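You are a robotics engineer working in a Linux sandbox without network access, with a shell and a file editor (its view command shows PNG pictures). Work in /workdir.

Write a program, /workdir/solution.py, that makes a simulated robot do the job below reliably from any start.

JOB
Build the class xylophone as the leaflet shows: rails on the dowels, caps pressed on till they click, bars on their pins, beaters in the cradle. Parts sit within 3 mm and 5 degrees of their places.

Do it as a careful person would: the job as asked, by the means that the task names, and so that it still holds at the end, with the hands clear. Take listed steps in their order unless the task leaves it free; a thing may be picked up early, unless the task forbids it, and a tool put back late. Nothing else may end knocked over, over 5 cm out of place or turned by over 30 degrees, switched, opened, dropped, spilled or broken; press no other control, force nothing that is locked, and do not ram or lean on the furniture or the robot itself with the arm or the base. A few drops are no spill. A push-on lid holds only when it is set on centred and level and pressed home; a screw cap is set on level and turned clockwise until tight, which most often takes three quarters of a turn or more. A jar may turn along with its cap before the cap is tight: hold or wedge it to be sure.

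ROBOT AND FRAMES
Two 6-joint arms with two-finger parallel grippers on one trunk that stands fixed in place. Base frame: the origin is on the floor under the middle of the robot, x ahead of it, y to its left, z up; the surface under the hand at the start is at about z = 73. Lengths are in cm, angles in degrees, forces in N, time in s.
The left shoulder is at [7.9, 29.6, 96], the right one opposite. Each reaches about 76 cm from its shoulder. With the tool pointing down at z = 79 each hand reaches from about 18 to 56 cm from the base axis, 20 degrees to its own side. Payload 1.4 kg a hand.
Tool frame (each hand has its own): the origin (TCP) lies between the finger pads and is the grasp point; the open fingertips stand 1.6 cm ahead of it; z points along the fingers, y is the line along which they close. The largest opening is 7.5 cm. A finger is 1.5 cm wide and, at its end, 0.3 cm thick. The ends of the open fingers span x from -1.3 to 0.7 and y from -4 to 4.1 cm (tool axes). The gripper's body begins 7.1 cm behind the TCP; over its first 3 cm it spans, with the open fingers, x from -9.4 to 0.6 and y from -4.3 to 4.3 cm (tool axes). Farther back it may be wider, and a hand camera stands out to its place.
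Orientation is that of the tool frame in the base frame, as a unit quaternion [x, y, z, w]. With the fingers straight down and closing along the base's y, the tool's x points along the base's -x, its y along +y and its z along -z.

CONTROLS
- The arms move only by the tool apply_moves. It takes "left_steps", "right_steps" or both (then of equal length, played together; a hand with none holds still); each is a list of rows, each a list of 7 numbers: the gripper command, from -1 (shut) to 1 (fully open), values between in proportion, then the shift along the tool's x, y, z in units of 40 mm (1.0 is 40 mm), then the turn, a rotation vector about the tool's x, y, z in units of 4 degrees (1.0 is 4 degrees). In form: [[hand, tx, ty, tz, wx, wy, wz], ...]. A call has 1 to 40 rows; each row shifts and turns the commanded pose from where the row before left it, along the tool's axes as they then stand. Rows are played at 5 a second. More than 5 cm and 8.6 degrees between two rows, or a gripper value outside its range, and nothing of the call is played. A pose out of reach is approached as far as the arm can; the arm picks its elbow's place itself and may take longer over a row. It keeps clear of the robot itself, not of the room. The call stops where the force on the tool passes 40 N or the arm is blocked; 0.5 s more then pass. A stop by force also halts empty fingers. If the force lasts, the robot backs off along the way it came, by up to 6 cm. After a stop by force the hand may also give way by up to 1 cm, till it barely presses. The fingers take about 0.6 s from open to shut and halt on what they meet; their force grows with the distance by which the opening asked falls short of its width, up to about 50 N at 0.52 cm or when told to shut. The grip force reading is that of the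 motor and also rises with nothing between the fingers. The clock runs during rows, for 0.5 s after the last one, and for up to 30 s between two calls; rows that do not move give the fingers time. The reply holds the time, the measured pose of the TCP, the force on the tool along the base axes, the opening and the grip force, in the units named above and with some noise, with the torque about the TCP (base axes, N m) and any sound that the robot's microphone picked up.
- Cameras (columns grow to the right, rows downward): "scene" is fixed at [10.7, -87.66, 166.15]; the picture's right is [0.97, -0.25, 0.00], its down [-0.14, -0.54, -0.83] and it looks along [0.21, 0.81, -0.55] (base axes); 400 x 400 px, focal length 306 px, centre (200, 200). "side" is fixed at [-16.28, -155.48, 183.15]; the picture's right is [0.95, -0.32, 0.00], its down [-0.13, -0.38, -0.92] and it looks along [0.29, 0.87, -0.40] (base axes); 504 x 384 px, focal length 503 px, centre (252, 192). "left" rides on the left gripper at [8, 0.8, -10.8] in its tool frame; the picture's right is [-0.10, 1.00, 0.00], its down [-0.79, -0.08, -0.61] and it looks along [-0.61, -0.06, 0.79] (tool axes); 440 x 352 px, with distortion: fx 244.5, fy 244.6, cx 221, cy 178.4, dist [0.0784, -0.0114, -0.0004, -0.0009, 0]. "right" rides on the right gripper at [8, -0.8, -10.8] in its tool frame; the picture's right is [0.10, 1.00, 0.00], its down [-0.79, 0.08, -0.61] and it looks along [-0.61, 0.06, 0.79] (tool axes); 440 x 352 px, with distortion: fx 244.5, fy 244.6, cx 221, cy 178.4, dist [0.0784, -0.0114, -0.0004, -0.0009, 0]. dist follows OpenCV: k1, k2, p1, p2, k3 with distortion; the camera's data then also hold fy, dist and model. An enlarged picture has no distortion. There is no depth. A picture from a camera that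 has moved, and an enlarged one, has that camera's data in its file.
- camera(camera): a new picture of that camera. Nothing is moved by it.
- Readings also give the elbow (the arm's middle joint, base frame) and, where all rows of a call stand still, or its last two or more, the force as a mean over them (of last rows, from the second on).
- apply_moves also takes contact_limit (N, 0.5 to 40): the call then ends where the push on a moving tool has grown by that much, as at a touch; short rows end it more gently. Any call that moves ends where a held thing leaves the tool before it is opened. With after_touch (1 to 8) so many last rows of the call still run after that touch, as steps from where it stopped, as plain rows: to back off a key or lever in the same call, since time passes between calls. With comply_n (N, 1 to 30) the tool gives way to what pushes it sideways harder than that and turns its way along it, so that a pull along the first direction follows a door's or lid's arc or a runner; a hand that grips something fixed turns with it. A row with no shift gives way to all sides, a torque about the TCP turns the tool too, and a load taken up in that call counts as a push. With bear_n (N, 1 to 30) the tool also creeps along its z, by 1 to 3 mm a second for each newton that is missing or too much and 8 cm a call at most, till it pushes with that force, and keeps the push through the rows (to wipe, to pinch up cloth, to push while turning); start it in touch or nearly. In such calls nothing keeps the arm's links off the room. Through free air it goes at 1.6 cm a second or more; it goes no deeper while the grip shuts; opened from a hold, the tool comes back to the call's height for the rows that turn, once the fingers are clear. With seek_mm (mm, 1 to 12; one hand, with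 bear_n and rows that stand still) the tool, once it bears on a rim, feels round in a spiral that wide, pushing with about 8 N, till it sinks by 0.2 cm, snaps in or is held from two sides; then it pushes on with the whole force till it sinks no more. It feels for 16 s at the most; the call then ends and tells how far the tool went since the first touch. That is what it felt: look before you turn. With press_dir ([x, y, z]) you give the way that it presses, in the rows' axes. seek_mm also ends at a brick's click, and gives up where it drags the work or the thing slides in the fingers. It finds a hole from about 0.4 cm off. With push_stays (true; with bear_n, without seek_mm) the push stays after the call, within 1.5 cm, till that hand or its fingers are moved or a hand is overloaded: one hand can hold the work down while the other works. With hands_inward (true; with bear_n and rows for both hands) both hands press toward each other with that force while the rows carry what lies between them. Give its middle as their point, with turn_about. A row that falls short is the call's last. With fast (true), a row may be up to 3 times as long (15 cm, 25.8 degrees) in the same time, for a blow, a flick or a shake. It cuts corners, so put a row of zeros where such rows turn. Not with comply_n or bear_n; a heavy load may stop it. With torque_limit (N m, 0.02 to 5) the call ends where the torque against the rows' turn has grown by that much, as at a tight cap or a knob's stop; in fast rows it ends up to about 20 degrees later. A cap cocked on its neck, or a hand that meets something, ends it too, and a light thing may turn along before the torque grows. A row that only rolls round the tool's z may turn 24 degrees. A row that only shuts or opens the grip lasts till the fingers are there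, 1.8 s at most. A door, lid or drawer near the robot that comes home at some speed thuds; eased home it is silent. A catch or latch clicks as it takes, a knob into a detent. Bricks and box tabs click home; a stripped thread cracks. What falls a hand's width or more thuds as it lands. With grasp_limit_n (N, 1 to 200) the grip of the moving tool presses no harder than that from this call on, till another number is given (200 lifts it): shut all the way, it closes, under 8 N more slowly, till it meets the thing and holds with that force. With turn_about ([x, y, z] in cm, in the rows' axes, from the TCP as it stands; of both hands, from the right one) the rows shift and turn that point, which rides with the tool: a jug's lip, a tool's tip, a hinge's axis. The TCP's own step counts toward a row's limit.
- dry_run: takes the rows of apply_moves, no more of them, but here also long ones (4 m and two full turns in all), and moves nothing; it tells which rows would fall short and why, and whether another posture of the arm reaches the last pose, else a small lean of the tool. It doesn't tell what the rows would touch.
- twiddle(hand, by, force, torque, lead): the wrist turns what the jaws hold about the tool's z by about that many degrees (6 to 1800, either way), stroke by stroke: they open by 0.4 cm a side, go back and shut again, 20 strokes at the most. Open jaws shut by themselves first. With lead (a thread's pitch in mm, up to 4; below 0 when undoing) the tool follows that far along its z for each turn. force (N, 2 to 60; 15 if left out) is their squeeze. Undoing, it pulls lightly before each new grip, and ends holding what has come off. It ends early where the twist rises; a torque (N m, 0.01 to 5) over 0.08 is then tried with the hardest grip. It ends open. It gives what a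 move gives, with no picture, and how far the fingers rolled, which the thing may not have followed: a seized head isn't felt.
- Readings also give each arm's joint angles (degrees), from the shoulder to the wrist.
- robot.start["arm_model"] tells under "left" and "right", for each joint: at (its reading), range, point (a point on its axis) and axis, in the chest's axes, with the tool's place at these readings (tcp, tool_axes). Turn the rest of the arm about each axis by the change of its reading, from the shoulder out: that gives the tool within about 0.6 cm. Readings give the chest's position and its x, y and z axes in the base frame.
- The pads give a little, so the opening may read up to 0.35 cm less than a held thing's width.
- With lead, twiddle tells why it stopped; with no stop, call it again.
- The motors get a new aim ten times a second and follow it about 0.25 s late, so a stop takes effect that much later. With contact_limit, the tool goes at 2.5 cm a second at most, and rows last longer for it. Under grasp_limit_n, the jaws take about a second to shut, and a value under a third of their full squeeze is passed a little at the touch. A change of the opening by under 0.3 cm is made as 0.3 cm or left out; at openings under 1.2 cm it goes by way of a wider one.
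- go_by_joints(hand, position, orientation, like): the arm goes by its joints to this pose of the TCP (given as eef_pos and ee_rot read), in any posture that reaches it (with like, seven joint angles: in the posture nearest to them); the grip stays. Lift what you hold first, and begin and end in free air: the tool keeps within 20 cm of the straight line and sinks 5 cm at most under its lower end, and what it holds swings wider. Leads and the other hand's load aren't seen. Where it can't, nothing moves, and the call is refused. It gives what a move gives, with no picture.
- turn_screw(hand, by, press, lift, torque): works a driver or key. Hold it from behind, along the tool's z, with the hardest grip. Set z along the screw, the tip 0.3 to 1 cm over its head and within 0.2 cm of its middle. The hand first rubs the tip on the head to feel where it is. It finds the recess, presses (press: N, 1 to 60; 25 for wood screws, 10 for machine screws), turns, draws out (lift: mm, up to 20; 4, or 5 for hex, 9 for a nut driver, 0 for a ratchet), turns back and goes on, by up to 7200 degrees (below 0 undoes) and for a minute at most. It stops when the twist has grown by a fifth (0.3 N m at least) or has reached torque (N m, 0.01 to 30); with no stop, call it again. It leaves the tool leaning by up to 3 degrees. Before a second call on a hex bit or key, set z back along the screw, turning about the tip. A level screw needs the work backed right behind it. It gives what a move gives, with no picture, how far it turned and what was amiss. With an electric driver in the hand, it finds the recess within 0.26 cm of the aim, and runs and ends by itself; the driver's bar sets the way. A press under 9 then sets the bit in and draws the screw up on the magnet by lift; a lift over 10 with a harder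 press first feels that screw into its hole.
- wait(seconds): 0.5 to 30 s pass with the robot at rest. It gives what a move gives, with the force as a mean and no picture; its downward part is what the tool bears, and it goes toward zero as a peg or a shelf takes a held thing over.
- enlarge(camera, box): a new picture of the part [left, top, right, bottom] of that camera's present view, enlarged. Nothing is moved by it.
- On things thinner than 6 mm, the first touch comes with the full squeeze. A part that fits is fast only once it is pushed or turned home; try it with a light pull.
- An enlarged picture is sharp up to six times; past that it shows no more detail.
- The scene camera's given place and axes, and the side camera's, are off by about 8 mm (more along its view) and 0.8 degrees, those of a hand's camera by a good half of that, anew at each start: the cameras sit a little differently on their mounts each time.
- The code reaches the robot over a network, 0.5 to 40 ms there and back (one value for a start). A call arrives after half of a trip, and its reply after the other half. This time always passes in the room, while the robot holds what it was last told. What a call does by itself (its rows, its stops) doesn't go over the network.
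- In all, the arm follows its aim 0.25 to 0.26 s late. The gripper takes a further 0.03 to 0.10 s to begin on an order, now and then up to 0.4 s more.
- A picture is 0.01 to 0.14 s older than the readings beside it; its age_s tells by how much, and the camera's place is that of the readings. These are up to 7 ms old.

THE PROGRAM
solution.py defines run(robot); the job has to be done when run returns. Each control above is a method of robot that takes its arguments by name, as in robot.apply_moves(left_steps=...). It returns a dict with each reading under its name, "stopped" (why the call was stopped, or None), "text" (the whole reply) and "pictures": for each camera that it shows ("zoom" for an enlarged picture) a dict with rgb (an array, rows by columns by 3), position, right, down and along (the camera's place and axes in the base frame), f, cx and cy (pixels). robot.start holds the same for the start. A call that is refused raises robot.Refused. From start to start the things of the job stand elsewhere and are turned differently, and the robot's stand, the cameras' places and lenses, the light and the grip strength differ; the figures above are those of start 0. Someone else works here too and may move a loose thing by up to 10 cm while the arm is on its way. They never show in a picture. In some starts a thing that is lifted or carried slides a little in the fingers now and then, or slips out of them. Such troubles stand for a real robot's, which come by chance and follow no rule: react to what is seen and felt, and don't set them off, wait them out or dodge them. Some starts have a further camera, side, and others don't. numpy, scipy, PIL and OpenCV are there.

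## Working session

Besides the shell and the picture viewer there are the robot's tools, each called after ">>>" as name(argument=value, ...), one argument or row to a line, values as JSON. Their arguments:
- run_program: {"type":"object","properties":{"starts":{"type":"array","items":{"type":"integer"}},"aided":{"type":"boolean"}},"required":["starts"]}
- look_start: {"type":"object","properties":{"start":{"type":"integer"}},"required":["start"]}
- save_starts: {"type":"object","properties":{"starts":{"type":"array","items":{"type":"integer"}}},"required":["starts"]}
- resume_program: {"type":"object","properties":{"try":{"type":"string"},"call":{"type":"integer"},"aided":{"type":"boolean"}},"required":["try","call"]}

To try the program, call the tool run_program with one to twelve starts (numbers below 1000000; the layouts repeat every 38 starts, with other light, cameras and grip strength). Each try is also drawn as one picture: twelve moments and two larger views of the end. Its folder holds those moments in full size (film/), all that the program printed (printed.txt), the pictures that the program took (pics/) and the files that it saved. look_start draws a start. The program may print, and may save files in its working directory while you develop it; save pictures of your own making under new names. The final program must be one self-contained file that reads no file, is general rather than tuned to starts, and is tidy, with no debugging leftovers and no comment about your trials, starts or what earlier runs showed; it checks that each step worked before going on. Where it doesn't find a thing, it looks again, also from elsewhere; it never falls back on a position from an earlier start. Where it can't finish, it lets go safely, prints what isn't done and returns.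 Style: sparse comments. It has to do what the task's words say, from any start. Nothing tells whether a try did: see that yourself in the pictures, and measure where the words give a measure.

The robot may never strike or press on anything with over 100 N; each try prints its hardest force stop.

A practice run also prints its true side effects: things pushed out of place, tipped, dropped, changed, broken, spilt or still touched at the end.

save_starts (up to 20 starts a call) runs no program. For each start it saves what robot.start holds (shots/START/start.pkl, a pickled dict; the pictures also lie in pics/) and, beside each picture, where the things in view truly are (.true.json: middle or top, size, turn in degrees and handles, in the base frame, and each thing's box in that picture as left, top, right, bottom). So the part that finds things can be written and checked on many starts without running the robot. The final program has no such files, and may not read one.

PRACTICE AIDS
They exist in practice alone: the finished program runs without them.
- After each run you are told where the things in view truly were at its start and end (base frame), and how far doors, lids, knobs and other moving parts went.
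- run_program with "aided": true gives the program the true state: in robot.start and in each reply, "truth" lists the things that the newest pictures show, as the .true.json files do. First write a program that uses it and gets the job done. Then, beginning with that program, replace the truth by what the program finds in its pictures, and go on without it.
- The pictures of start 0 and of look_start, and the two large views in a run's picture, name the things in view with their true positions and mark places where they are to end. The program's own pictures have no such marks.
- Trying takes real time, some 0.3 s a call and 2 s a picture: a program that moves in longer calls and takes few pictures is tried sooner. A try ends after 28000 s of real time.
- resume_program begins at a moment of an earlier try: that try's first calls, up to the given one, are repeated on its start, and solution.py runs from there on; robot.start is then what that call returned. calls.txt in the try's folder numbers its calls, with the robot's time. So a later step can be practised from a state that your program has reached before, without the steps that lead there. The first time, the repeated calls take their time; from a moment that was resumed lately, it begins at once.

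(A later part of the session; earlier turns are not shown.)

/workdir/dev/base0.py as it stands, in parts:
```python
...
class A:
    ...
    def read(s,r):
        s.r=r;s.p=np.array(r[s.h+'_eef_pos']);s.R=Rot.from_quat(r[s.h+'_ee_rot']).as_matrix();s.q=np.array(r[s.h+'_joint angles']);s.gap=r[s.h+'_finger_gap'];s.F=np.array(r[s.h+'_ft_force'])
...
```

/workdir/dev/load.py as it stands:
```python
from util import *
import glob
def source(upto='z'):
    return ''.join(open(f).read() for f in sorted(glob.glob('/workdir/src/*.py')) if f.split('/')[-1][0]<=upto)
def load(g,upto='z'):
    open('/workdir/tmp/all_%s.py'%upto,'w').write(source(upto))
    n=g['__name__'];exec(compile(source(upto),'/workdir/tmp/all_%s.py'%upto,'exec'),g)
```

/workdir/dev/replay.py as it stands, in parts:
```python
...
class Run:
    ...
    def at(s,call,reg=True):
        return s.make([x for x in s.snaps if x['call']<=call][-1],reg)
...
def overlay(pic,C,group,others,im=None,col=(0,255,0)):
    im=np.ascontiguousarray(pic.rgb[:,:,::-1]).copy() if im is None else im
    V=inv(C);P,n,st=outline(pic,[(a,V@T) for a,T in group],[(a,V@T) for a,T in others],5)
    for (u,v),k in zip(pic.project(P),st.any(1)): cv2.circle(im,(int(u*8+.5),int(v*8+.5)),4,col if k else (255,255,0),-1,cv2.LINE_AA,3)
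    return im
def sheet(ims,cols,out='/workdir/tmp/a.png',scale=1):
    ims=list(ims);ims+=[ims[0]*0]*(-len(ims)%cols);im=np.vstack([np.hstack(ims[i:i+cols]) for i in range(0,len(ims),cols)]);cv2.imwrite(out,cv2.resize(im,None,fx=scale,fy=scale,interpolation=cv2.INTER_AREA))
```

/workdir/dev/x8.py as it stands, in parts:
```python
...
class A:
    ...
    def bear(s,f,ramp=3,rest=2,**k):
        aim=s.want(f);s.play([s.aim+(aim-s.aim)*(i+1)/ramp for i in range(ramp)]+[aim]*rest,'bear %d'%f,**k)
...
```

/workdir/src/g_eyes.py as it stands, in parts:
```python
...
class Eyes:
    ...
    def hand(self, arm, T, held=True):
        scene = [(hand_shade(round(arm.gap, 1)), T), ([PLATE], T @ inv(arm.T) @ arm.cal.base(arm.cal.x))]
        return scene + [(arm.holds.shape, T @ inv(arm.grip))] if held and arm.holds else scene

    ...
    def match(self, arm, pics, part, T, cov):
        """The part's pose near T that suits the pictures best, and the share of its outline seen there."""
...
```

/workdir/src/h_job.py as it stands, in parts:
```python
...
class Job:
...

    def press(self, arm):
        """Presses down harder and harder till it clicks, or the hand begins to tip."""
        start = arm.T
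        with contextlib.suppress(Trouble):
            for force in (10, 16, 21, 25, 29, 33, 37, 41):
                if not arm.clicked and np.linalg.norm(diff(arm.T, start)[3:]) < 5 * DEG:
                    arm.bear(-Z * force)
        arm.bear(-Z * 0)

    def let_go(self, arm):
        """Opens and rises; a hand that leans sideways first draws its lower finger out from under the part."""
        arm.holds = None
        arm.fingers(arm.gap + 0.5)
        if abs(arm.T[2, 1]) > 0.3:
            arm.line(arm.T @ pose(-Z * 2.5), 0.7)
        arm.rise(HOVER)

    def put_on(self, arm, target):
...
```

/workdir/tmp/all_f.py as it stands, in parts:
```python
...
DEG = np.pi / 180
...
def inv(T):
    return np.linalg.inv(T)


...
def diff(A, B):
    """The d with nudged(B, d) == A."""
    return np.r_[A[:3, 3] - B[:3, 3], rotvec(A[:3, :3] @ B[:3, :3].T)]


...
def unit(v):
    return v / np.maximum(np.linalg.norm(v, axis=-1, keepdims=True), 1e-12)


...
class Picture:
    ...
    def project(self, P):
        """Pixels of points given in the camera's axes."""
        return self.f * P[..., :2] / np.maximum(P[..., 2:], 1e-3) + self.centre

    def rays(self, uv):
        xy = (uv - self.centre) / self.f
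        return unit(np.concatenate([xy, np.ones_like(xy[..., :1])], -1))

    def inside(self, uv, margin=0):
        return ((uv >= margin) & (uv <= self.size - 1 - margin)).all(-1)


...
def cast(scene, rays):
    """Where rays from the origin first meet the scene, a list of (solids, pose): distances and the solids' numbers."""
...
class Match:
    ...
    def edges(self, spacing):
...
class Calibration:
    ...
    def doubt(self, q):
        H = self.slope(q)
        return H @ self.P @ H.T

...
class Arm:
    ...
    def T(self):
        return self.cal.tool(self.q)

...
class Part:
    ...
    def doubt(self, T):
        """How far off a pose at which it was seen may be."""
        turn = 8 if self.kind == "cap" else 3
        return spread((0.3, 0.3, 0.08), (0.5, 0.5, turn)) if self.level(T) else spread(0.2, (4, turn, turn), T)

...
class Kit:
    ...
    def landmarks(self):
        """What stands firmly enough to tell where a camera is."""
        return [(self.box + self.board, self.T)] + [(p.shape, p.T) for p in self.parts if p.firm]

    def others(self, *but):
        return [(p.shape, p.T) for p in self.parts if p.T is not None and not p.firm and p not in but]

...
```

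```bash
cd /workdir && python3 - <<'EOF'
s=open('src/h_job.py').read()
old=s[s.index('    def press(self, arm):'):s.index('    def let_go')]
new='''    def press(self, arm):
        """Presses down harder and harder till it clicks, or the hand begins to tip.

        Far out, a firm push soon ends as blocked; the next one then starts afresh.
        """
        start = arm.T
        for force in (10, 16, 21, 25, 29, 33, 37, 41):
            if arm.clicked or np.linalg.norm(diff(arm.T, start)[3:]) > 5 * DEG:
                break
            try:
                arm.bear(-Z * force)
            except Trouble as stop:
                if "blocked" not in str(stop):
                    break
        arm.bear(-Z * 0)

'''
open('src/h_job.py','w').write(s.replace(old,new))
EOF
for s in 525 527 529 531 534 535 559; do echo == $s; grep -n "beater" runs/036_start$s/log.txt | grep -v "missing" | sed -n 1,16p | cut -c1-200; done | head -90
```

```text
== 525
22:[32 43]   detect beater 1.00 box [-0.02 40.22  1.9 ] up [-0. -0.  1.] 
40:[56 79]   detect beater 1.00 box [ -0.06 -40.22   1.89] up [0. 0. 1.] 
557:[755 846] PICK beater left at [45.48 34.72 76.1 ] up [-0. -0.  1.] pitch 15 yaw -0 cost 0.4 open 1.1+1.5 to [39.52 -5.5  76.85] up [0.   0.17 0.98] cpu 0
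561:[763 858]   see lying beater 1 [0.9]  [ 0.02 -0.    0.03] [0.   0.04 0.01] box [-0.   40.22  1.93] tilt 0.0 
567:[771 864]   see lying beater 1 [0.58]  [0.05 1.05 0.01] [-0.    0.01 -5.7 ] box [ 0.04 41.27  1.94] tilt 0.1 
568:[771 864] TROUBLE the beater has moved
570:[773 869] PICK beater left at [45.54 35.77 76.14] up [-0. -0.  1.] pitch 15 yaw -6 cost 0.7 open 1.1+1.5 to [39.52 -5.5  76.85] up [0.   0.34 0.94] cpu 0
573:[779 873]   see lying beater 1 [0.88]  [-0.09 -1.06  0.06] [0.02 0.13 5.68] box [-0.05 40.2   2.  ] tilt 0.2 
574:[779 873] TROUBLE the beater has moved
576:[781 877] PICK beater left at [45.45 34.7  76.2 ] up [-0.  0.  1.] pitch 20 yaw -0 cost 0.8 open 1.1+1.5 to [39.52 -5.5  76.85] up [0.   0.17 0.98] cpu 0
579:[787 883]   see lying beater 1 [0.88]  [-0.04  0.02 -0.01] [0.   0.02 0.15] box [-0.09 40.22  1.99] tilt 0.2 
585:[795 889]   see lying beater 1 [0.51]  [-0.07  0.89 -0.02] [-0.02  0.04 -4.31] box [-0.16 41.11  1.97] tilt 0.2 
592:[805 897]   see lying beater 1 [0.85]  [ 0.07 -0.75  0.01] [0.02 0.04 4.07] box [-0.09 40.36  1.99] tilt 0.3 
599:[814 904]   see lying beater 0 [0.49]  [0. 0. 0.] [0. 0. 0.] box [-0.09 40.36  1.99] tilt 0.3 
601:[816 907] PUT beater [-5.98  0.    2.65]
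603:[821 916]   see held beater 1 [1.0] [ 0.01  0.   -0.02] [ 0.02  0.   -0.04] box [-6.33  0.28  5.38] tilt 9.6
== 527
22:[32 40]   detect beater 1.00 box [-0.04 40.25  1.9 ] up [-0. -0.  1.] 
40:[53 72]   detect beater 1.00 box [ -0.01 -40.24   1.85] up [-0. -0.  1.] 
555:[752 812] PICK beater left at [40.96 37.25 76.1 ] up [-0. -0.  1.] pitch 10 yaw -0 cost 0.2 open 1.1+1.5 to [35.02 -3.   76.85] up [0.   0.17 0.98] cpu 0
559:[760 823]   see lying beater 1 [0.86]  [-0.   -0.03  0.04] [ 0.    0.04 -0.02] box [-0.04 40.22  1.94] tilt 0.1 
566:[769 829]   see lying beater 1 [0.51]  [0.08 1.2  0.  ] [-0.01  0.   -6.26] box [ 0.03 41.43  1.94] tilt 0.1 
567:[769 829] TROUBLE the beater has moved
569:[771 833] PICK beater left at [41.03 38.43 76.14] up [-0. -0.  1.] pitch 15 yaw -6 cost 0.4 open 1.1+1.5 to [35.02 -3.   76.85] up [0.   0.17 0.98] cpu 0
572:[777 838]   see lying beater 1 [0.91]  [-0.16 -1.07  0.04] [0.02 0.12 6.38] box [-0.13 40.36  1.98] tilt 0.2 
573:[777 838] TROUBLE the beater has moved
575:[779 841] PICK beater left at [40.87 37.36 76.18] up [-0.  0.  1.] pitch 10 yaw 0 cost 0.5 open 1.1+1.5 to [35.02 -3.   76.85] up [0.   0.34 0.94] cpu 0
578:[785 846]   see lying beater 1 [0.88]  [ 0.04 -0.15  0.04] [0.   0.01 0.02] box [-0.09 40.21  2.02] tilt 0.2 
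584:[793 852]   see lying beater 1 [0.88]  [-0.04  0.15  0.02] [0.   0.02 0.08] box [-0.13 40.36  2.04] tilt 0.2 
586:[795 855] PUT beater [-5.98  0.    2.65]
588:[800 865]   see held beater 1 [1.0] [-0.04 -0.    0.05] [ 0.24 -0.    0.19] box [-6.11  0.16  5.68] tilt 19.9
593:[806 868]   see held beater 1 [1.0] [-0.   -0.   -0.01] [-0.14 -0.    0.05] box [-5.95  0.01  4.31] tilt 20.5
604:[818 876]   see held beater 1 [1.0] [ 0.    0.   -0.03] [-0.14  0.   -0.03] box [-5.97 -0.04  2.83] tilt 20.5
== 529
20:[31 43]   detect beater 1.00 box [ 0.02 40.24  1.9 ] up [-0. -0.  1.] 
39:[54 77]   detect beater 1.00 box [  0.05 -40.15   1.89] up [0. 0. 1.] 
616:[832 983] PICK beater left at [49.02 30.24 76.1 ] up [-0. -0.  1.] pitch 15 yaw -0 cost 0.6 open 1.1+1.5 to [ 43.02 -10.    76.85] up [0.   0.34 0.94] cpu 0
620:[840 995]   see lying beater 1 [0.89]  [-0.03 -0.03  0.04] [0.   0.09 0.04] box [-0.   40.2   1.94] tilt 0.1 
626:[848 1001]   detect beater 0.60 box [ 5.59 40.16  4.11] up [-0.42 -0.    0.91] 
627:[848 1001]   see lying beater 1 [0.56]  [ 0.    1.05 -0.04] [-0.01  0.01 -5.64] box [-0.   41.26  1.9 ] tilt 0.1 
628:[848 1001] TROUBLE the beater has moved
630:[850 1006] PICK beater left at [49.   31.26 76.1 ] up [-0. -0.  1.] pitch 20 yaw -6 cost 0.8 open 1.1+1.5 to [ 43.02 -10.    76.85] up [0.   0.17 0.98] cpu 0
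633:[856 1011]   see lying beater 1 [0.95]  [ 0.05 -1.09  0.01] [0.01 0.05 5.67] box [ 0.05 40.17  1.92] tilt 0.2 
634:[856 1011] TROUBLE the beater has moved
636:[858 1014] PICK beater left at [49.05 30.17 76.12] up [-0.  0.  1.] pitch 15 yaw 0 cost 1.1 open 1.1+1.5 to [ 43.02 -10.    76.85] up [0.   0.34 0.94] cpu 0
639:[864 1019]   see lying beater 1 [0.89]  [-0.04  0.04  0.02] [0.   0.06 0.05] box [ 0.01 40.2   1.93] tilt 0.2 
645:[872 1025]   see lying beater 1 [0.57]  [ 0.    0.96 -0.03] [-0.02  0.01 -5.36] box [ 0.01 41.17  1.91] tilt 0.2 
646:[872 1025] TROUBLE the beater has moved
648:[874 1030] PICK beater left at [49.01 31.17 76.11] up [-0. -0.  1.] pitch 20 yaw -5 cost 1.2 open 1.1+1.5 to [ 43.02 -10.    76.85] up [0.   0.34 0.94] cpu 0
651:[880 1034]   see lying beater 1 [0.91]  [-0.02 -0.97  0.08] [0.03 0.14 5.24] box [-0.01 40.2   1.98] tilt 0.4 
== 531
22:[31 42]   detect beater 1.00 box [ 0.04 40.2   1.93] up [-0. -0.  1.] 
40:[54 76]   detect beater 1.00 box [  0.03 -40.2    1.93] up [-0. -0.  1.] 
605:[814 922] PICK beater left at [52.54 43.7  76.13] up [-0. -0.  1.] pitch 15 yaw -0 cost 0.3 open 1.1+1.5 to [46.52  3.5  76.85] up [0.   0.17 0.98] cpu 0
609:[822 935]   see lying beater 1 [0.88]  [-0.04  0.01  0.02] [ 0.    0.04 -0.05] box [-0.   40.21  1.95] tilt 0.0 
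617:[832 943]   see lying beater 1 [0.52]  [-0.03  1.05 -0.02] [-0.    0.01 -5.64] box [-0.03 41.25  1.93] tilt 0.1 
618:[832 943] TROUBLE the beater has moved
620:[834 947] PICK beater left at [52.47 44.75 76.13] up [-0. -0.  1.] pitch 20 yaw -6 cost 0.8 open 1.1+1.5 to [46.52  3.5  76.85] up [0.   0.17 0.98] cpu 0
623:[841 954]   see lying beater 1 [0.86]  [ 0.04 -1.07  0.06] [0.02 0.12 5.69] box [ 0.01 40.19  1.99] tilt 0.2 
624:[841 954] TROUBLE the beater has moved
626:[843 957] PICK beater left at [52.51 43.69 76.19] up [-0.  0.  1.] pitch 15 yaw -0 cost 0.8 open 1.1+1.5 to [46.52  3.5  76.85] up [0.   0.17 0.98] cpu 0
629:[849 962]   see lying beater 1 [0.88]  [-0.06  0.02  0.01] [0.   0.02 0.05] box [-0.05 40.2   2.  ] tilt 0.2 
634:[856 967]   see lying beater 1 [0.56]  [ 0.05  1.05 -0.01] [-0.02  0.01 -5.82] box [ 0.   41.25  1.99] tilt 0.2 
635:[856 967] TROUBLE the beater has moved
637:[858 971] PICK beater left at [52.5  44.75 76.19] up [-0. -0.  1.] pitch 20 yaw -6 cost 1.0 open 1.1+1.5 to [46.52  3.5  76.85] up [0.   0.17 0.98] cpu 0
640:[864 976]   see lying beater 1 [0.88]  [-0.04 -1.03  0.04] [0.03 0.11 5.62] box [-0.04 40.22  2.03] tilt 0.3 
641:[864 976] TROUBLE the beater has moved
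== 534
22:[29 40]   detect beater 1.00 box [-0.01 40.23  1.87] up [ 0. -0.  1.] 
39:[50 73]   detect beater 1.00 box [  0.05 -40.2    1.9 ] up [0. 0. 1.] 
520:[714 796] PICK beater left at [53.99 37.73 76.07] up [ 0. -0.  1.] pitch 10 yaw 0 cost 0.2 open 1.1+1.5 to [48.02 -2.5  76.85] up [0.   0.17 0.98] cpu 0
524:[722 809]   see lying beater 1 [0.87]  [ 0.05 -0.01 -0.  ] [-0.    0.03 -0.15] box [ 0.03 40.22  1.87] tilt 0.0 
531:[731 816]   see lying beater 1 [0.61]  [ 0.05  1.19 -0.05] [-0.    0.   -6.33] box [ 0.09 41.41  1.82] tilt 0.0 
532:[731 816] TROUBLE the beater has moved
534:[733 819] PICK beater left at [54.09 38.91 76.02] up [-0. -0.  1.] pitch 15 yaw -6 cost 0.7 open 1.1+1.5 to [48.02 -2.5  76.85] up [0.   0.17 0.98] cpu 0
537:[739 824]   see lying beater 1 [0.87]  [ 0.04 -1.23  0.06] [0.02 0.17 6.28] box [ 0.13 40.19  1.88] tilt 0.2 
538:[739 824] TROUBLE the beater has moved
540:[741 827] PICK beater left at [54.13 37.69 76.08] up [-0.  0.  1.] pitch 15 yaw -0 cost 0.7 open 1.1+1.5 to [48.02 -2.5  76.85] up [0.   0.17 0.98] cpu 0
543:[748 833]   see lying beater 1 [0.89]  [-0.02  0.03  0.  ] [0.   0.03 0.15] box [ 0.1  40.21  1.88] tilt 0.2 
550:[758 841]   see lying beater 1 [0.87]  [-0.1   0.02 -0.02] [ 0.   -0.    0.02] box [ 0.   40.24  1.86] tilt 0.2 
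552:[760 844] PUT beater [-5.98  0.    2.65]
554:[765 854]   see held beater 1 [0.99] [-0.02  0.01  0.02] [ 0.52 -0.    0.29] box [-6.2  -0.04  5.56] tilt 9.6
558:[771 858]   see held beater 1 [0.99] [-0.01 -0.   -0.  ] [-0.   -0.    0.06] box [-6.19  0.17  4.24] tilt 10.1
564:[778 862]   see held beater 1 [0.99] [-0.01 -0.   -0.  ] [-0.09 -0.    0.03] box [-5.95  0.    2.76] tilt 10.6
== 535
23:[34 43]   detect beater 1.00 box [-0.06 40.21  1.9 ] up [ 0. -0.  1.] 
42:[58 80]   detect beater 1.00 box [  0.06 -40.21   1.87] up [0. 0. 1.] 
597:[817 914] PICK beater left at [40.94 35.21 76.1 ] up [ 0. -0.  1.] pitch 10 yaw 0 cost 0.1 open 1.1+1.5 to [35.02 -5.   76.85] up [0.   0.17 0.98] cpu 0
601:[825 926]   see lying beater 1 [0.88]  [ 0.07 -0.02  0.04] [-0.    0.05 -0.08] box [ 0.01 40.19  1.93] tilt 0.0 
```

```bash
cd /workdir && ls runs/036_start525/*beater* | head; python3 - <<'EOF'
import cv2,numpy as np,glob
fs=[glob.glob('runs/036_start525/v0771_lying*')[0],glob.glob('runs/036_start531/v0832_lying*')[0],glob.glob('runs/036_start534/v0758_lying*')[0]]
cv2.imwrite('tmp/a.png',np.vstack([cv2.imread(f) for f in fs]))
EOF
cat src/c_vision.py | sed -n 1,284p
```

```text
runs/036_start525/v0763_lying_beater.jpg
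runs/036_start525/v0771_lying_beater.jpg
runs/036_start525/v0779_lying_beater.jpg
runs/036_start525/v0787_lying_beater.jpg
runs/036_start525/v0795_lying_beater.jpg
runs/036_start525/v0805_lying_beater.jpg
runs/036_start525/v0814_lying_beater.jpg
runs/036_start525/v0821_held_beater.jpg
runs/036_start525/v0827_held_beater.jpg
runs/036_start525/v0835_held_beater.jpg


# ---------------------------------------------------------------- matching shapes to pictures

def tone(rgb):
    """Brightness and two colour ratios as logarithms: their steps across an edge don't depend on the light."""
    r, g, b = np.moveaxis(np.log(np.asarray(rgb, np.float32) + 14), -1, 0)
    return np.stack([0.25 * (r + g) + 0.12 * b, r - g, 0.7 * (g - b)], -1)


class Picture:
    def __init__(self, data):
        self.rgb, self.f = data["rgb"], data["f"]
        self.centre = np.array([data["cx"], data["cy"]]) - 0.5
        self.size = np.array(self.rgb.shape[1::-1])
        self.read = pose(data["position"], np.array([data["right"], data["down"], data["along"]]).T)
        self.tones = tone(self.rgb)

    def project(self, P):
        """Pixels of points given in the camera's axes."""
        return self.f * P[..., :2] / np.maximum(P[..., 2:], 1e-3) + self.centre

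    def rays(self, uv):
        xy = (uv - self.centre) / self.f
        return unit(np.concatenate([xy, np.ones_like(xy[..., :1])], -1))

    def inside(self, uv, margin=0):
        return ((uv >= margin) & (uv <= self.size - 1 - margin)).all(-1)


def sample(image, uv):
    uv = uv.astype(np.float32)
    return cv2.remap(image, uv[..., 0], uv[..., 1], cv2.INTER_LINEAR, borderMode=cv2.BORDER_REPLICATE)


def cast(scene, rays):
    """Where rays from the origin first meet the scene, a list of (solids, pose): distances and the solids' numbers."""
    depth, which, k = np.full(len(rays), np.inf), np.full(len(rays), -1), 0
    for solids, T in scene:
        origin, d = inv(T)[:3, 3], rays @ T[:3, :3]
        for s in solids:
            c = s.middle - origin
            near = np.flatnonzero((d @ c) ** 2 > c @ c - s.radius ** 2)
            if len(near):
                slope, height = d[near] @ s.planes[:, :3].T, s.planes[:, :3] @ origin + s.planes[:, 3]
                t = -height / np.where(np.abs(slope) < 1e-9, 1e-9, slope)
                enter = np.where(slope < -1e-9, t, -np.inf).max(1)
                hit = (enter > 0) & (enter < np.where(slope < -1e-9, np.inf, t).min(1)) & (enter < depth[near])
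                depth[near[hit]], which[near[hit]] = enter[hit], k
            k += 1
    return depth, which


def outline(pic, group, others, spacing):
    """Visible edge points of the group (poses in the camera's axes), with normals and the tone step expected there.

    The step is zero on faint edges, which only the shading shows.
    """
    rows = []
    for solids, T in group:
        E = np.vstack([s.edges for s in solids]) @ T[:3, :3].T
        rows.append(E + np.outer([1, 0, 0, 0], T[:3, 3]))
    E = np.vstack(rows)
    facing = np.einsum("nij,nj->ni", E[:, 2:], unit(E[:, 0]))
    sharp = (E[:, 2] * E[:, 3]).sum(1) < 0.5
    crease = sharp & (facing < -0.15).all(1)
    uv = pic.project(E[:, 0])
    keep = (facing < 0).any(1) & (sharp | (facing >= 0).any(1))
    keep &= (E[:, 0, 2] > 2) & pic.inside(uv, 4)
    E, uv, crease = E[keep], uv[keep], crease[keep]
    along = pic.project(E[:, 0] + E[:, 1]) - uv
    length = np.linalg.norm(along, axis=1)
    keep = np.diff(np.floor(np.cumsum(np.minimum(length, spacing)) / spacing), prepend=0) > 0
    P, uv, crease, normal = E[keep, 0], uv[keep], crease[keep], unit(along[keep]) @ [[0, 1], [-1, 0]]
    scene = group + others
    solids = [s for body, _ in scene for s in body]
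    depth, which = (a.reshape(2, -1) for a in cast(scene, pic.rays(np.vstack([uv + 0.4 * normal, uv - 0.4 * normal]))))
    depth = np.minimum(depth, 1e3)
    tones = tone([s.rgb for s in solids] + [COLOURS["table"]])
    hand = np.array([s.colour == "hand" for s in solids] + [False])
    step = tones[which[0]] - tones[which[1]]
    clear = np.linalg.norm(step, axis=1) > 0.3
    keep = (np.abs(depth.min(0) - np.linalg.norm(P, axis=1)) < 0.1 + 3 * P[:, 2] / pic.f) & ~hand[which].any(0)
    keep &= (which < sum(len(body) for body, _ in group)).any(0)
    keep &= clear | (np.abs(depth[0] - depth[1]) > 0.6) | (crease & (which[0] == which[1]))
    return P[keep], normal[keep], (step * clear[:, None])[keep]


def edge_steps(image, uv, normal, reach, stride):
    """The image's change across each edge point, at offsets along its normal."""
    offsets = np.arange(-reach - 1, reach + 2) * stride
    image = cv2.GaussianBlur(image.astype(np.float32), (0, 0), 0.8 * stride)
    line = uv[:, None] + normal[:, None] * offsets[:, None]
    side = normal[:, None] @ [[0, 1], [-1, 0]] * 1.2 * stride
    profile = (sample(image, line - side) + sample(image, line) + sample(image, line + side)) / 3
    return profile[:, 2:] - profile[:, :-2]


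def edge_scores(pic, uv, normal, step, reach, stride):
    """How well the picture shows the expected step, at offsets along each normal."""
    seen = edge_steps(pic.tones, uv, normal, reach, stride)
    size, expected = np.linalg.norm(seen, axis=-1), np.linalg.norm(step, axis=1)[:, None]
    good = np.einsum("nkc,nc->nk", seen, unit(step))
    odd = np.sqrt(np.maximum(size ** 2 - good ** 2, 0))
    plain = np.maximum(good - 0.4 * odd, 0) / (0.2 + 0.35 * expected)
    return np.where(expected > 0, plain, 0.35 * np.tanh(size / 0.13))


def edge_places(pic, uv, normal, reach, stride):
    """For each offset, where the steepest change of colour next to it lies, to a fraction of a step."""
    size = np.linalg.norm(edge_steps(pic.rgb, uv, normal, reach + 2, stride), axis=-1)
    a, b, c = size[:, :-2], size[:, 1:-1], size[:, 2:]
    exact = np.arange(-reach - 1, reach + 2) + np.clip(0.5 * (a - c) / np.minimum(a - 2 * b + c, -1e-6), -0.6, 0.6)
    best = np.argmax([b[:, :-2], b[:, 1:-1], b[:, 2:]], 0) + np.arange(2 * reach + 1)
    return np.take_along_axis(exact, best, 1)


def lever(pic, P, normal, R, pivot):
    """Pixels along the normals per shift and turn about the pivot; R and pivot as the camera sees them."""
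    g = np.c_[normal, -(normal * P[:, :2]).sum(1) / P[:, 2]] * (pic.f / P[:, 2:])
    return np.c_[g @ R, np.cross(P - pivot, g) @ R]


def nearest_edges(scores, places, expected, width):
    """Offset and score of the best peak near the expected offset, all in steps."""
    inner, places = scores[:, 1:-1], places[:, 1:-1]
    peaks = np.minimum(inner, 0.8) * (inner >= scores[:, :-2]) * (inner > scores[:, 2:])
    best = np.arange(len(peaks)), (peaks / (1 + ((places - expected[:, None]) / width) ** 2)).argmax(1)
    return places[best], peaks[best]


class Match:
    """Moves a group of bodies rigidly about a pivot till its edges lie on those in the pictures.

    shift is the result, as for nudged; info is what the pictures alone tell about it;
    share is the part of the expected edge that was seen, and count the number of points on it.
    """

    def __init__(self, pics, camera, group, others, pivot, cov, carried=()):
        self.pics, self.view, self.group, self.others = pics, inv(camera), group, others
        self.pivot, self.carried, self.cov = pose(pivot), carried, cov
        self.shift, self.info, self.share, self.count = np.zeros(6), np.zeros((6, 6)), 0.0, 0
        if self.search():
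            for reach, stride in ((8, 2), (7, 1), (5, 1)):
                self.refine(reach, stride)

    def moved(self, T):
        return nudged(self.pivot, self.shift) @ inv(self.pivot) @ T

    def edges(self, spacing):
        group = [(s, self.view @ self.moved(T)) for s, T in self.group]
        others = [(s, self.view @ T) for s, T in self.others]
        others += [(s, self.view @ self.moved(T)) for s, T in self.carried]
        pivot = apply(self.view, self.pivot[:3, 3] + self.shift[:3])
        for pic in self.pics:
            P, normal, step = outline(pic, group, others, spacing)
            if len(P):
                yield pic, P, normal, step, lever(pic, P, normal, self.view[:3, :3], pivot)

    def search(self):
        """Draws shifts from the prior, in narrowing rounds, and keeps the one that most edges agree with."""
        tables, levers, reach = [], [], 30
        for pic, P, normal, step, J in self.edges(7):
            play = np.sqrt(np.einsum("ni,ij,nj->n", J, self.cov, J))
            stride = np.clip(3 * np.percentile(play, 80) / reach, 1, 6)
            tables.append(np.minimum(edge_scores(pic, pic.project(P), normal, step, reach, stride), 0.7))
            levers.append(J / stride)
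        if sum(map(len, tables)) < 8:
            return False
        thin = slice(None, None, 1 + sum(map(len, tables)) // 400)
        table, J = np.vstack(tables)[thin], np.vstack(levers)[thin]
        rng, root, rows = np.random.default_rng(0), np.linalg.cholesky(self.cov), np.arange(len(table))
        A, draws = (J @ root).astype(np.float32), rng.normal(size=(3000, 6))
        for size, blur in ((0.35, 3.0), (0.18, 2.0), (0.09, 1.2), (0.04, 0.8), (0, 0.6)):
            soft = ndimage.gaussian_filter1d(ndimage.maximum_filter1d(table, 1 + 2 * int(blur), axis=1), blur, axis=1)
            soft[:, [0, -1]] = 0.05
            at = np.clip(np.rint(draws.astype(np.float32) @ A.T).astype(int) + reach, 0, 2 * reach)
            best = draws[np.argsort(0.002 * (draws ** 2).sum(1) - soft[rows, at].mean(1))[:20]]
            draws = np.vstack([best, np.repeat(best, 50, 0) + size * rng.normal(size=(1000, 6))])
        self.shift = root @ best[0]
        return True

    def refine(self, reach, stride):
        found = list(self.edges(4))
        if not found:
            self.info, self.share, self.count = np.zeros((6, 6)), 0.0, 0
            return
        scores = np.vstack([edge_scores(pic, pic.project(P), n, step, reach, stride) for pic, P, n, step, _ in found])
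        places = np.vstack([edge_places(pic, pic.project(P), n, reach, stride) for pic, P, n, *_ in found])
        J = np.vstack([f[4] for f in found]) / stride
        blur = np.concatenate([np.hypot(0.6 * stride, 0.012 * pic.f / P[:, 2]) for pic, P, *_ in found]) / stride
        prior, d = np.linalg.inv(self.cov), np.zeros(6)
        for width in (4, 3, 2, 1.5, 1.5, 1.2):
            at, score = nearest_edges(scores, places, J @ d, width * blur[:, None] + 1)
            miss = (at - J @ d) / blur
            weight = np.clip(score / 0.4 - 0.25, 0, 1) / (1 + (miss / width) ** 2) ** 2 / blur ** 2 / 4
            self.info = J.T @ (weight[:, None] * J)
            d = np.linalg.solve(self.info + prior, J.T @ (weight * at) - prior @ self.shift)
        self.shift = np.r_[self.shift[:3] + d[:3], rotvec(rot(d[3:]) @ rot(self.shift[3:]))]
        seen = (score > 0.15) & (np.abs(miss) < 2)
        worth = np.where(np.concatenate([f[3].any(1) for f in found]), 1, 0.3)
        self.share, self.count = seen @ worth / worth.sum(), seen @ worth


def render(pic, camera, scene):
    """For each pixel, coarsely, the name of the colour that the scene shows there and that surface's height."""
    v, u = np.mgrid[1.5:pic.size[1]:4, 1.5:pic.size[0]:4]
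    rays = pic.rays(np.c_[u.ravel(), v.ravel()])
    depth, which = cast([(solids, inv(camera) @ T) for solids, T in scene], rays)
    names = np.array([s.colour for solids, _ in scene for s in solids] + [""])[which]
    heights = apply(camera, rays * np.minimum(depth, 1e3)[:, None])[:, 2]
    rows, columns = np.minimum(np.indices(pic.size[::-1]) // 4, np.reshape(u.shape, (2, 1, 1)) - 1)
    return [a.reshape(u.shape)[rows, columns] for a in (names, heights)]


def likeness(pic, expected, colour):
    """How much each pixel has of a colour, once the cast that shows on the expected wood or table is taken off."""
    ground = "wood" if (expected == "wood").mean() > 0.04 else "table"
    gain = COLOURS[ground] / np.maximum(np.median(pic.rgb[expected == ground], 0), 20) if ground in expected else 1
    rgb = cv2.GaussianBlur(pic.rgb * gain, (0, 0), 0.6).astype(np.float32)
    if colour == "black":
        light = np.maximum(rgb[..., 0] - 0.3 * rgb[..., 2], 0.6 * rgb[..., 1:].max(-1)) + 14
        return 1 - light / cv2.GaussianBlur(light, (0, 0), pic.f / 25)
    hue, saturation, value = np.moveaxis(cv2.cvtColor(rgb / 255, cv2.COLOR_RGB2HSV), -1, 0)
    low, high, dullest, darkest = HUES[colour]
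    return np.float32(((hue - low) % 360 < high - low) & (saturation > dullest) & (value > darkest))


def blobs(rgb, radii):
    """Where the picture is darker within the radius (given for each pixel) than nearly all around."""
    light = np.log(np.maximum(rgb[..., 0], 0.8 * rgb[..., 1:].max(-1)) + 14.0) - 0.4 * np.log(rgb[..., 2] + 14.0)
    found = np.zeros(light.shape, bool)
    for radius in 4 * 1.3 ** np.arange(9):
        soft = cv2.GaussianBlur(light, (0, 0), 0.3 * radius)
        offsets = [1.7 * radius * rot(Z * a * DEG)[0, :2] for a in range(0, 360, 30)]
        ring = [ndimage.shift(soft, offset, order=0, mode="nearest") for offset in offsets]
        disc = cv2.dilate(soft, cv2.getStructuringElement(cv2.MORPH_ELLIPSE, (2 * int(0.45 * radius) + 1,) * 2))
        found |= (np.sort(ring, 0)[:4].mean(0) - disc > 0.22) & (np.abs(np.log(radii / radius)) < 0.2)
    return found


class Contour:
    """Tells for many poses of a part at once how well its outline and its holes' rims lie on edges of the picture."""

    def __init__(self, pic, camera, part, scene):
        expected, self.heights = render(pic, camera, scene)
        self.pic, self.camera, self.hand = pic, camera, expected == "hand"
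        self.image, self.slopes = np.dstack([likeness(pic, expected, part.colour), pic.tones]), {}
        solids = [s for s in part.shape if s.colour != "brass"]
        owners = np.repeat(np.arange(len(solids)), [len(s.edges) for s in solids])
        thin = np.random.default_rng(0).permutation(len(owners))[:300 if part.rolls is None else 500]
        self.edges, self.mark = np.vstack([s.edges for s in solids])[thin], part.mark
        owners = [solids[k] for k in owners[thin]]
        self.wooden = np.array([s.colour == "wood" for s in owners])
        self.holes = np.array([s.high[2] - s.low[2] < 0.1 for s in owners])
        self.faces = np.array([np.sign(s.middle[2] - part.mark[2]) * (s.high[2] - s.low[2] < 0.5) for s in owners])
        self.weights = np.where((np.abs(unit(self.edges[:, 1])[:, 0]) > 0.99) & (part.kind != "cap"), 0.4, 1)

    def slope(self, blur):
        if blur not in self.slopes:
            soft = cv2.GaussianBlur(self.image, (0, 0), blur) * 2.5 * blur
            self.slopes[blur] = np.stack(np.gradient(soft, axis=(1, 0)), -1)
        return self.slopes[blur]

    def scores(self, poses, blur):
        seen = inv(self.camera) @ poses
        eyes, (points, tangents, *faces) = inv(seen)[:, :3, 3], np.moveaxis(self.edges, 1, 0)
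        first, second = (eyes @ face.T > (points * face).sum(1) for face in faces)
        n, k = np.nonzero((first != second) & ((eyes[:, 2:] - points[:, 2]) * self.faces >= 0))
        P, along, out = np.einsum("kij,kej->eki", seen[n, :3, :3], np.stack([points, tangents, sum(faces)], 1)[k])
        P = P + seen[n, :3, 3]
        normal = np.cross(P, along)
        normal = normal[:, :2] * np.sign((normal * out).sum(1, keepdims=True))
        uv = self.pic.project(P)
        columns, rows = np.clip(np.rint(uv).astype(int), 0, self.pic.size - 1).T
        step = np.einsum("kcj,kj->kc", self.slope(blur)[rows, columns], unit(normal))
        faint = 0.35 * (np.tanh(np.linalg.norm(step[:, 1:], axis=1) / 0.13) - np.tanh(step[:, 1] / 0.1))
        value = np.where(self.wooden[k], faint, np.tanh(-step[:, 0] / 0.4))
        value = np.where(self.holes[k], np.tanh(step[:, 1] / 0.2) - 0.3, value)
        covered = self.hand[rows, columns] | (self.heights[rows, columns] > apply(self.camera, P)[:, 2] + 0.8)
        value = np.where(covered | ~self.pic.inside(uv, 2), 0.35 * ~self.holes[k], value)
        length = np.linalg.norm(normal, axis=1) * self.weights[k]
        total = np.bincount(n, length * ~self.holes[k], len(poses))
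        return np.bincount(n, value * length, len(poses)) / np.maximum(total, 1e-6)
```

View /workdir/tmp/a.png

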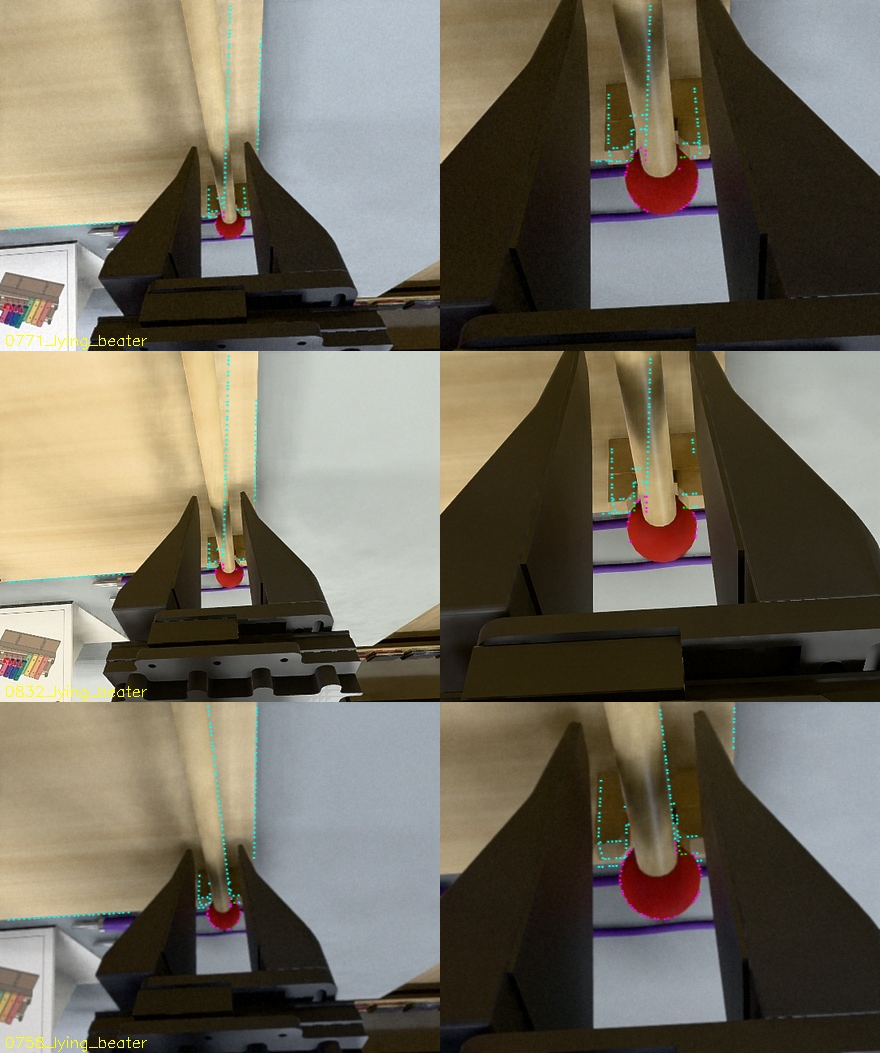

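```bash
cd /workdir && for r in 026 027 028 029 030 031 033 035 036; do echo $r $(cat runs/${r}_start*/log.txt 2>/dev/null | grep -c "beater has moved") $(cat runs/${r}_start*/log.txt 2>/dev/null | grep "see lying beater" | awk '{gsub(/[][]/,"",$7); if ($7<0.7) n++; m++} END {print n"/"m}'); done; grep -n "beater" -A8 src/b_model.py | sed -n 1,60p; sed -n 20,75p src/b_model.py; cat dev/replay.py dev/t21.py; diff tmp/final_a.py tmp/final_c.py
```

```text
026 0 242/252
027 4 1015/1041
028 2 13/57
029 2 14/116
030 2 8/83
031 2 10/106
033 0 /8
035 4 9/108
036 21 23/136
84:    """The board, with the rests for the beaters and the stops at the box's corners."""
85-    solids = [block((-20.8, 12.2), (-42.5, 42.5), (-BOARD_THICKNESS, 0), "wood")]
86-    for i, j in itertools.product((1, -1), repeat=2):
87-        solids += [block((7.1 * i, 7.9 * i), (y * j, (y + 0.6) * j), (0, 2.4), "wood") for y in (38.9, 40.9)]
88-        solids.append(block((7.1 * i, 7.9 * i), (39.5 * j, 40.9 * j), (0, 1.35), "wood"))
89-        solids.append(block((10.93 * i, 11.69 * i), (13.75 * j, 16.76 * j), (0, 0.7), "wood"))
90-        solids.append(block((7.98 * i, 11.69 * i), (16.76 * j, 17.51 * j), (0, 0.7), "wood"))
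91-    return solids
92-
--
125:def beater_shape():
126-    ball = [(1.2 * np.sin(a), BEATER_HEAD - 1.2 * np.cos(a)) for a in np.linspace(0.3, np.pi - 0.15, 10)]
127-    return [lengthwise([(0.55, -9.25), (0.55, 9.15)], "wood"), lengthwise(ball, "red")]
128-
129-
130-def fingertips(gap):
131-    """The two finger ends, in the tool's axes."""
132-    corners = np.array([(0.58, 0, 1.6), (0.58, 0.27, 1.6), (-0.62, 0, 1.6), (-0.62, 0.1, 1.6),
133-                        (0.56, 0, -1.1), (0.56, 0.77, -1.1), (-2.65, 0, -1.1), (-2.65, 0.1, -1.1)])

    def __init__(self, corners, colour, shade=1.0):
        corners = np.asarray(corners, float)
        hull = ConvexHull(corners)
        _, first, face = np.unique(hull.equations.round(4) + 0.0, axis=0, return_index=True, return_inverse=True)
        self.planes, face = hull.equations[first], face.ravel()
        self.corners, self.colour, self.rgb = corners, colour, shade * np.array(COLOURS[colour], float)
        self.low, self.high = corners.min(0), corners.max(0)
        self.middle = (self.low + self.high) / 2
        self.radius = np.linalg.norm(corners - self.middle, axis=1).max()
        rows = []
        for i, k in itertools.product(range(len(face)), range(3)):
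            j = hull.neighbors[i, k]
            if j > i and face[j] != face[i]:
                a, b = corners[np.delete(hull.simplices[i], k)]
                length = np.linalg.norm(b - a)
                n = int(np.ceil(length / 0.12))
                along = a + (np.arange(n)[:, None] + 0.5) / n * (b - a)
                rest = np.r_[(b - a) / n, self.planes[face[i], :3], self.planes[face[j], :3]]
                rows.append(np.c_[along, np.tile(rest, (n, 1))])
        self.edges = np.vstack(rows).reshape(-1, 4, 3)


def block(xs, ys, zs, colour):
    return Solid(list(itertools.product(xs, ys, zs)), colour)


def turned(x, y, profile, colour, shade=1.0, sides=16):
    """A solid of revolution about an upright axis; profile lists (radius, z)."""
    a = np.arange(sides) * 2 * np.pi / sides
    return Solid(np.vstack([np.c_[x + r * np.cos(a), y + r * np.sin(a), z + 0 * a] for r, z in profile]), colour, shade)


def hole(x, y, z, radius, colour):
    return turned(x, y, [(radius, z - 0.01), (radius, z + 0.004)], colour, 0.35)


def lengthwise(profile, colour):
    return Solid(turned(0, 0, profile, colour).corners[:, [2, 0, 1]], colour)


WALL_TOP, DOWEL_TOP, RAIL_TOP, FELT_TOP, PIN_TOP, BAR_TOP, CAP_TOP = 4.0, 6.2, 1.15, 1.42, 3.07, 1.1, 1.6
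BOARD_THICKNESS, BAR_PITCH, PIN_PITCH, RAIL_HOLE, MIDDLE = 1.2, 3.2, 3.21, 15.72, 4.24
DOWELS = [(MIDDLE + row * (4.015 + end * 0.972), end * 15.695) for row in (1, -1) for end in (1, -1)]
NOTCHES, CRADLE_AXIS, REST_Y, REST_AXIS, BEATER_HEAD = (-5.98, -9.18), 2.65, 40.2, 1.9, 10.05
PLATE = block((-15, 17.2), (-48, 48), (83, 86.5), "hand")


def box_shape():
    solids = [block((-10.8, 10.8), (-16.75, 16.75), (0, 0.75), "box")]
    solids += [block(xs, (-14.7, 14.7), (0.75, WALL_TOP), "box") for xs in ((-2.35, -1.85), (10.3, 10.8))]
    solids += [turned(x, y, [(0.4, WALL_TOP), (0.4, 6.0), (0.27, DOWEL_TOP)], "wood") for x, y in DOWELS]
    teeth = (-10.68, -10.68, -10.08, -9.88), (-8.48, -8.28, -6.88, -6.68), (-5.28, -5.08, -4.48, -4.48)
    for end in (1, -1):
        solids.append(block((-2.35, 10.8), (14.7 * end, 16.75 * end), (0.75, WALL_TOP), "box"))
        ys = (7.1 * end, 7.9 * end)
"""rebuilds the state at each look of a run"""
import os;os.environ['OMP_NUM_THREADS']='1'
import sys,glob,json,pickle,time
sys.path.insert(0,'/workdir/dev')
from load import *
load(globals(),'z')
from PIL import Image
np.set_printoptions(precision=2,suppress=True,linewidth=200)
class Run:
    def __init__(s,name):
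        s.d=d=glob.glob('/workdir/runs/%s*/'%name)[0];s.snaps=[];f=open(d+'snaps.pkl','rb')
        while True:
            try: s.snaps.append(pickle.load(f))
            except Exception: break
        calls=[int(l.split()[0]) for l in open(d+'calls.txt') if 'enlarge' in l]
        s.files=dict(zip(calls,sorted(glob.glob(d+'pics/*_zoom.png'),key=lambda f:int(os.path.basename(f).split('_')[0]))))
    def pic(s,c):
        f=s.files[c];j=json.load(open(f[:-3]+'json'));j['rgb']=np.array(Image.open(f).convert('RGB'));return Picture(j)
    def at(s,call,reg=True):
        return s.make([x for x in s.snaps if x['call']<=call][-1],reg)
    def make(s,x,reg=True):
        kit=Kit();kit.T=x['kit']
        for p,(T,fit) in zip(kit.parts,x['parts']): p.T,p.fitted=T,fit
        a=Arm.__new__(Arm);a.side=x['side'];a.hand='left' if a.side>0 else 'right';a.cal=Calibration(a.side);a.cal.x,a.cal.P=(v.copy() for v in x['cal'])
        a.q,a.eye,a.gap,a.grip=x['q'],x['eye'],x['gap'],x['grip'];a.opening=a.gap;a.holds=None if x['holds'] is None else kit.parts[x['holds']]
        n=len(x['pics']);pics=[s.pic(c) for c in range(x['call']-n+1,x['call']+1)]
        for p,(f,c,_) in zip(pics,x['pics']): p.f,p.centre=f,c
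        def photo(point=None,zoom=1.):
            w=pics[0]
            if point is None: return w
            uv=w.project(apply(inv(a.T@a.eye),point));c=x['call']+1
            while c in s.files:
                z=s.pic(c);c+=1
                if abs(z.f/w.f-zoom)<.3 and np.abs(z.project(apply(inv(a.T@a.eye),point))-z.size/2).max()<100: return z
            half=w.size/2/zoom;m=np.clip(uv+.5,half,w.size-half);o=m-half
            rgb=cv2.warpAffine(w.rgb,np.array([[zoom,0,(.5-o[0])*zoom-.5],[0,zoom,(.5-o[1])*zoom-.5]]),tuple(map(int,w.size)),flags=cv2.INTER_CUBIC)
            cx,cy=(w.centre+.5-o)*zoom
            return Picture(dict(rgb=rgb,f=w.f*zoom,cx=cx,cy=cy,position=w.read[:3,3],right=w.read[:3,0],down=w.read[:3,1],along=w.read[:3,2]))
        a.photo=photo;e=Eyes(kit)
        if reg: e.find_arm(a,pics)
        return e,a,pics
def overlay(pic,C,group,others,im=None,col=(0,255,0)):
    im=np.ascontiguousarray(pic.rgb[:,:,::-1]).copy() if im is None else im
    V=inv(C);P,n,st=outline(pic,[(a,V@T) for a,T in group],[(a,V@T) for a,T in others],5)
    for (u,v),k in zip(pic.project(P),st.any(1)): cv2.circle(im,(int(u*8+.5),int(v*8+.5)),4,col if k else (255,255,0),-1,cv2.LINE_AA,3)
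    return im
def sheet(ims,cols,out='/workdir/tmp/a.png',scale=1):
    ims=list(ims);ims+=[ims[0]*0]*(-len(ims)%cols);im=np.vstack([np.hstack(ims[i:i+cols]) for i in range(0,len(ims),cols)]);cv2.imwrite(out,cv2.resize(im,None,fx=scale,fy=scale,interpolation=cv2.INTER_AREA))
from replay import *
r=Run('035_start521')
for c in (755,764,773,809,863):
    e,a,pics=r.at(c,False);part=[p for p in e.kit.parts if p.kind=='blue'][0];before=part.T[2,2]
    def look(arm,point=None,zoom=2.5):
        e.find_arm(arm,pics);return pics
    e.look=look;print(c,round(before),e.see_lying(a,part,True),round(part.T[2,2]))
596a597,598
>     PRIOR = block_diag(spread(2.5 * DEG, 2.5), np.diag(np.array([0.1, 0.15, 0.3, 0.3]) * DEG) ** 2,
>                        spread((3, 3, 0.8), (1, 1, 3)), spread(0.12, 0.5))
601,602c603
<         self.P = block_diag(spread(2.5 * DEG, 2.5), np.diag(np.array([0.1, 0.15, 0.3, 0.3]) * DEG) ** 2,
<                             spread((3, 3, 0.8), (1, 1, 3)), spread(0.12, 0.5), self.ROUGHNESS, self.BACKLASH ** 2)
---
>         self.P = block_diag(self.PRIOR, self.ROUGHNESS, self.BACKLASH ** 2)
648c649
<         """Takes in that the tool was seen at T; a surprise is mostly put down to this one spot."""
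---
>         """Takes in that the tool was seen at T; a surprise is put down to this spot, or to a mistaken earlier look."""
652c653
<             self.P[self.LOCAL, self.LOCAL] += np.outer(d, d) + spread(0.1, 0.25)
---
>             self.P += block_diag(0.02 * (d[:3] @ d[:3]) * self.PRIOR, np.outer(d, d) + spread(0.1, 0.25), 0)
1472,1474c1473,1476
<                     seen = np.log(sample(pic.rgb, pic.project(P)[None])[0] + 14.0)
<                     contrast = np.ptp(np.percentile(seen, (10, 90), 0), axis=0).max()
<                     prints.append(contrast * (1.5 if part.kind == "pink" else 1))
---
>                     dark, light = np.percentile(sample(pic.rgb, pic.project(P)[None])[0] + 14.0, (10, 90), 0)
>                     contrast = np.log(light / dark).max() * (1.5 if part.kind == "pink" else 1)
>                     glare = contrast < 0.42 and dark.min() > 164
>                     prints += [contrast] * (not glare)
1691a1694
>         self.shunned.append((part, arm, grip.pose))
1696d1698
<         self.shunned.append((part, arm, grip.pose))
```

```bash
cd /workdir && cat > dev/t62.py <<'EOF'
from replay import *
r=Run('036_start525')
e,a,pics=r.at(771);part=[p for p in e.kit.parts if p.kind=='beater' and p.T[1,3]>0][0]
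V=inv(a.T@a.eye);others=e.kit.landmarks()+e.kit.others(part,None)+e.hand(a,a.T)
ims=[overlay(p,a.T@a.eye,[(part.shape,part.T)],others) for p in pics]
pic=pics[0];T=V@part.T
E=part.shape[0].edges@T[:3,:3].T+np.outer([1,0,0,0],T[:3,3])
facing=np.einsum("nij,nj->ni",E[:,2:],unit(E[:,0]))
keep=(facing<0).any(1)&(facing>=0).any(1)&pic.inside(pic.project(E[:,0]),4)
E=E[keep];uv=pic.project(E[:,0]);along=pic.project(E[:,0]+E[:,1])-uv;normal=unit(along)@[[0,1],[-1,0]]
scene=[(part.shape,T)]+[(s,V@t) for s,t in others]
depth,which=(x.reshape(2,-1) for x in cast(scene,pic.rays(np.vstack([uv+.4*normal,uv-.4*normal]))))
for k in range(0,len(E),12): print(uv[k],np.linalg.norm(E[k,0]).round(2),depth[:,k],which[:,k],facing[keep][k])
print(e.match(a,pics,part,part.T,part.doubt(part.T))[1],e.match(a,pics,part,part.T,0.01*part.doubt(part.T))[1])
sheet(ims,2)
EOF
cd dev && python3 t62.py
```

```text
[229.47 224.  ] 19.47 [19.34 19.34] [1 1] [-0.45  0.89]
[234.84 209.1 ] 18.61 [22.48 18.34] [19  0] [-0.11  0.08]
[233.84 198.68] 17.38 [18.46 17.14] [22  0] [-0.12  0.09]
[232.71 186.78] 16.18 [18.71 15.97] [22  0] [-0.13  0.1 ]
[231.41 173.07] 15.03 [18.16 14.85] [19  0] [-0.14  0.1 ]
[229.89 157.11] 13.92 [16.83 13.77] [19  0] [-0.15  0.11]
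[228.11 138.3 ] 12.89 [15.58 12.75] [19  0] [-0.16  0.12]
[225.97 115.79] 11.93 [14.42 11.82] [19  0] [-0.17  0.13]
[223.36  88.38] 11.08 [13.4  10.99] [19  0] [-0.18  0.14]
[220.12  54.25] 10.36 [12.52 10.28] [19  0] [-0.2   0.15]
[215.97  10.62] 9.79 [11.84  9.73] [19  0] [-0.21  0.16]
[234.15 221.37] 19.55 [19.41 19.4 ] [1 1] [-0.27  0.89]
[220.15 211.69] 18.86 [18.37 20.25] [0 1] [-0.03  0.17]
[218.22 201.59] 17.63 [17.17 18.74] [ 0 22] [-0.03  0.18]
[216.02 190.08] 16.43 [16.01 18.67] [ 0 20] [-0.03  0.19]
[213.5  176.85] 15.27 [14.89 18.47] [ 0 19] [-0.03  0.2 ]
[210.56 161.49] 14.16 [13.81 17.13] [ 0 19] [-0.03  0.22]
[207.12 143.44] 13.12 [12.8  15.87] [ 0 19] [-0.04  0.24]
[203.   121.91] 12.15 [11.86 14.7 ] [ 0 19] [-0.04  0.26]
[198.02  95.81] 11.29 [11.02 13.65] [ 0 19] [-0.04  0.28]
[191.85  63.49] 10.55 [10.3  12.76] [ 0 19] [-0.05  0.3 ]
[184.01  22.44] 9.96 [ 9.73 12.05] [ 0 19] [-0.05  0.31]
0.5788113695090439 0.8052486187845302
```

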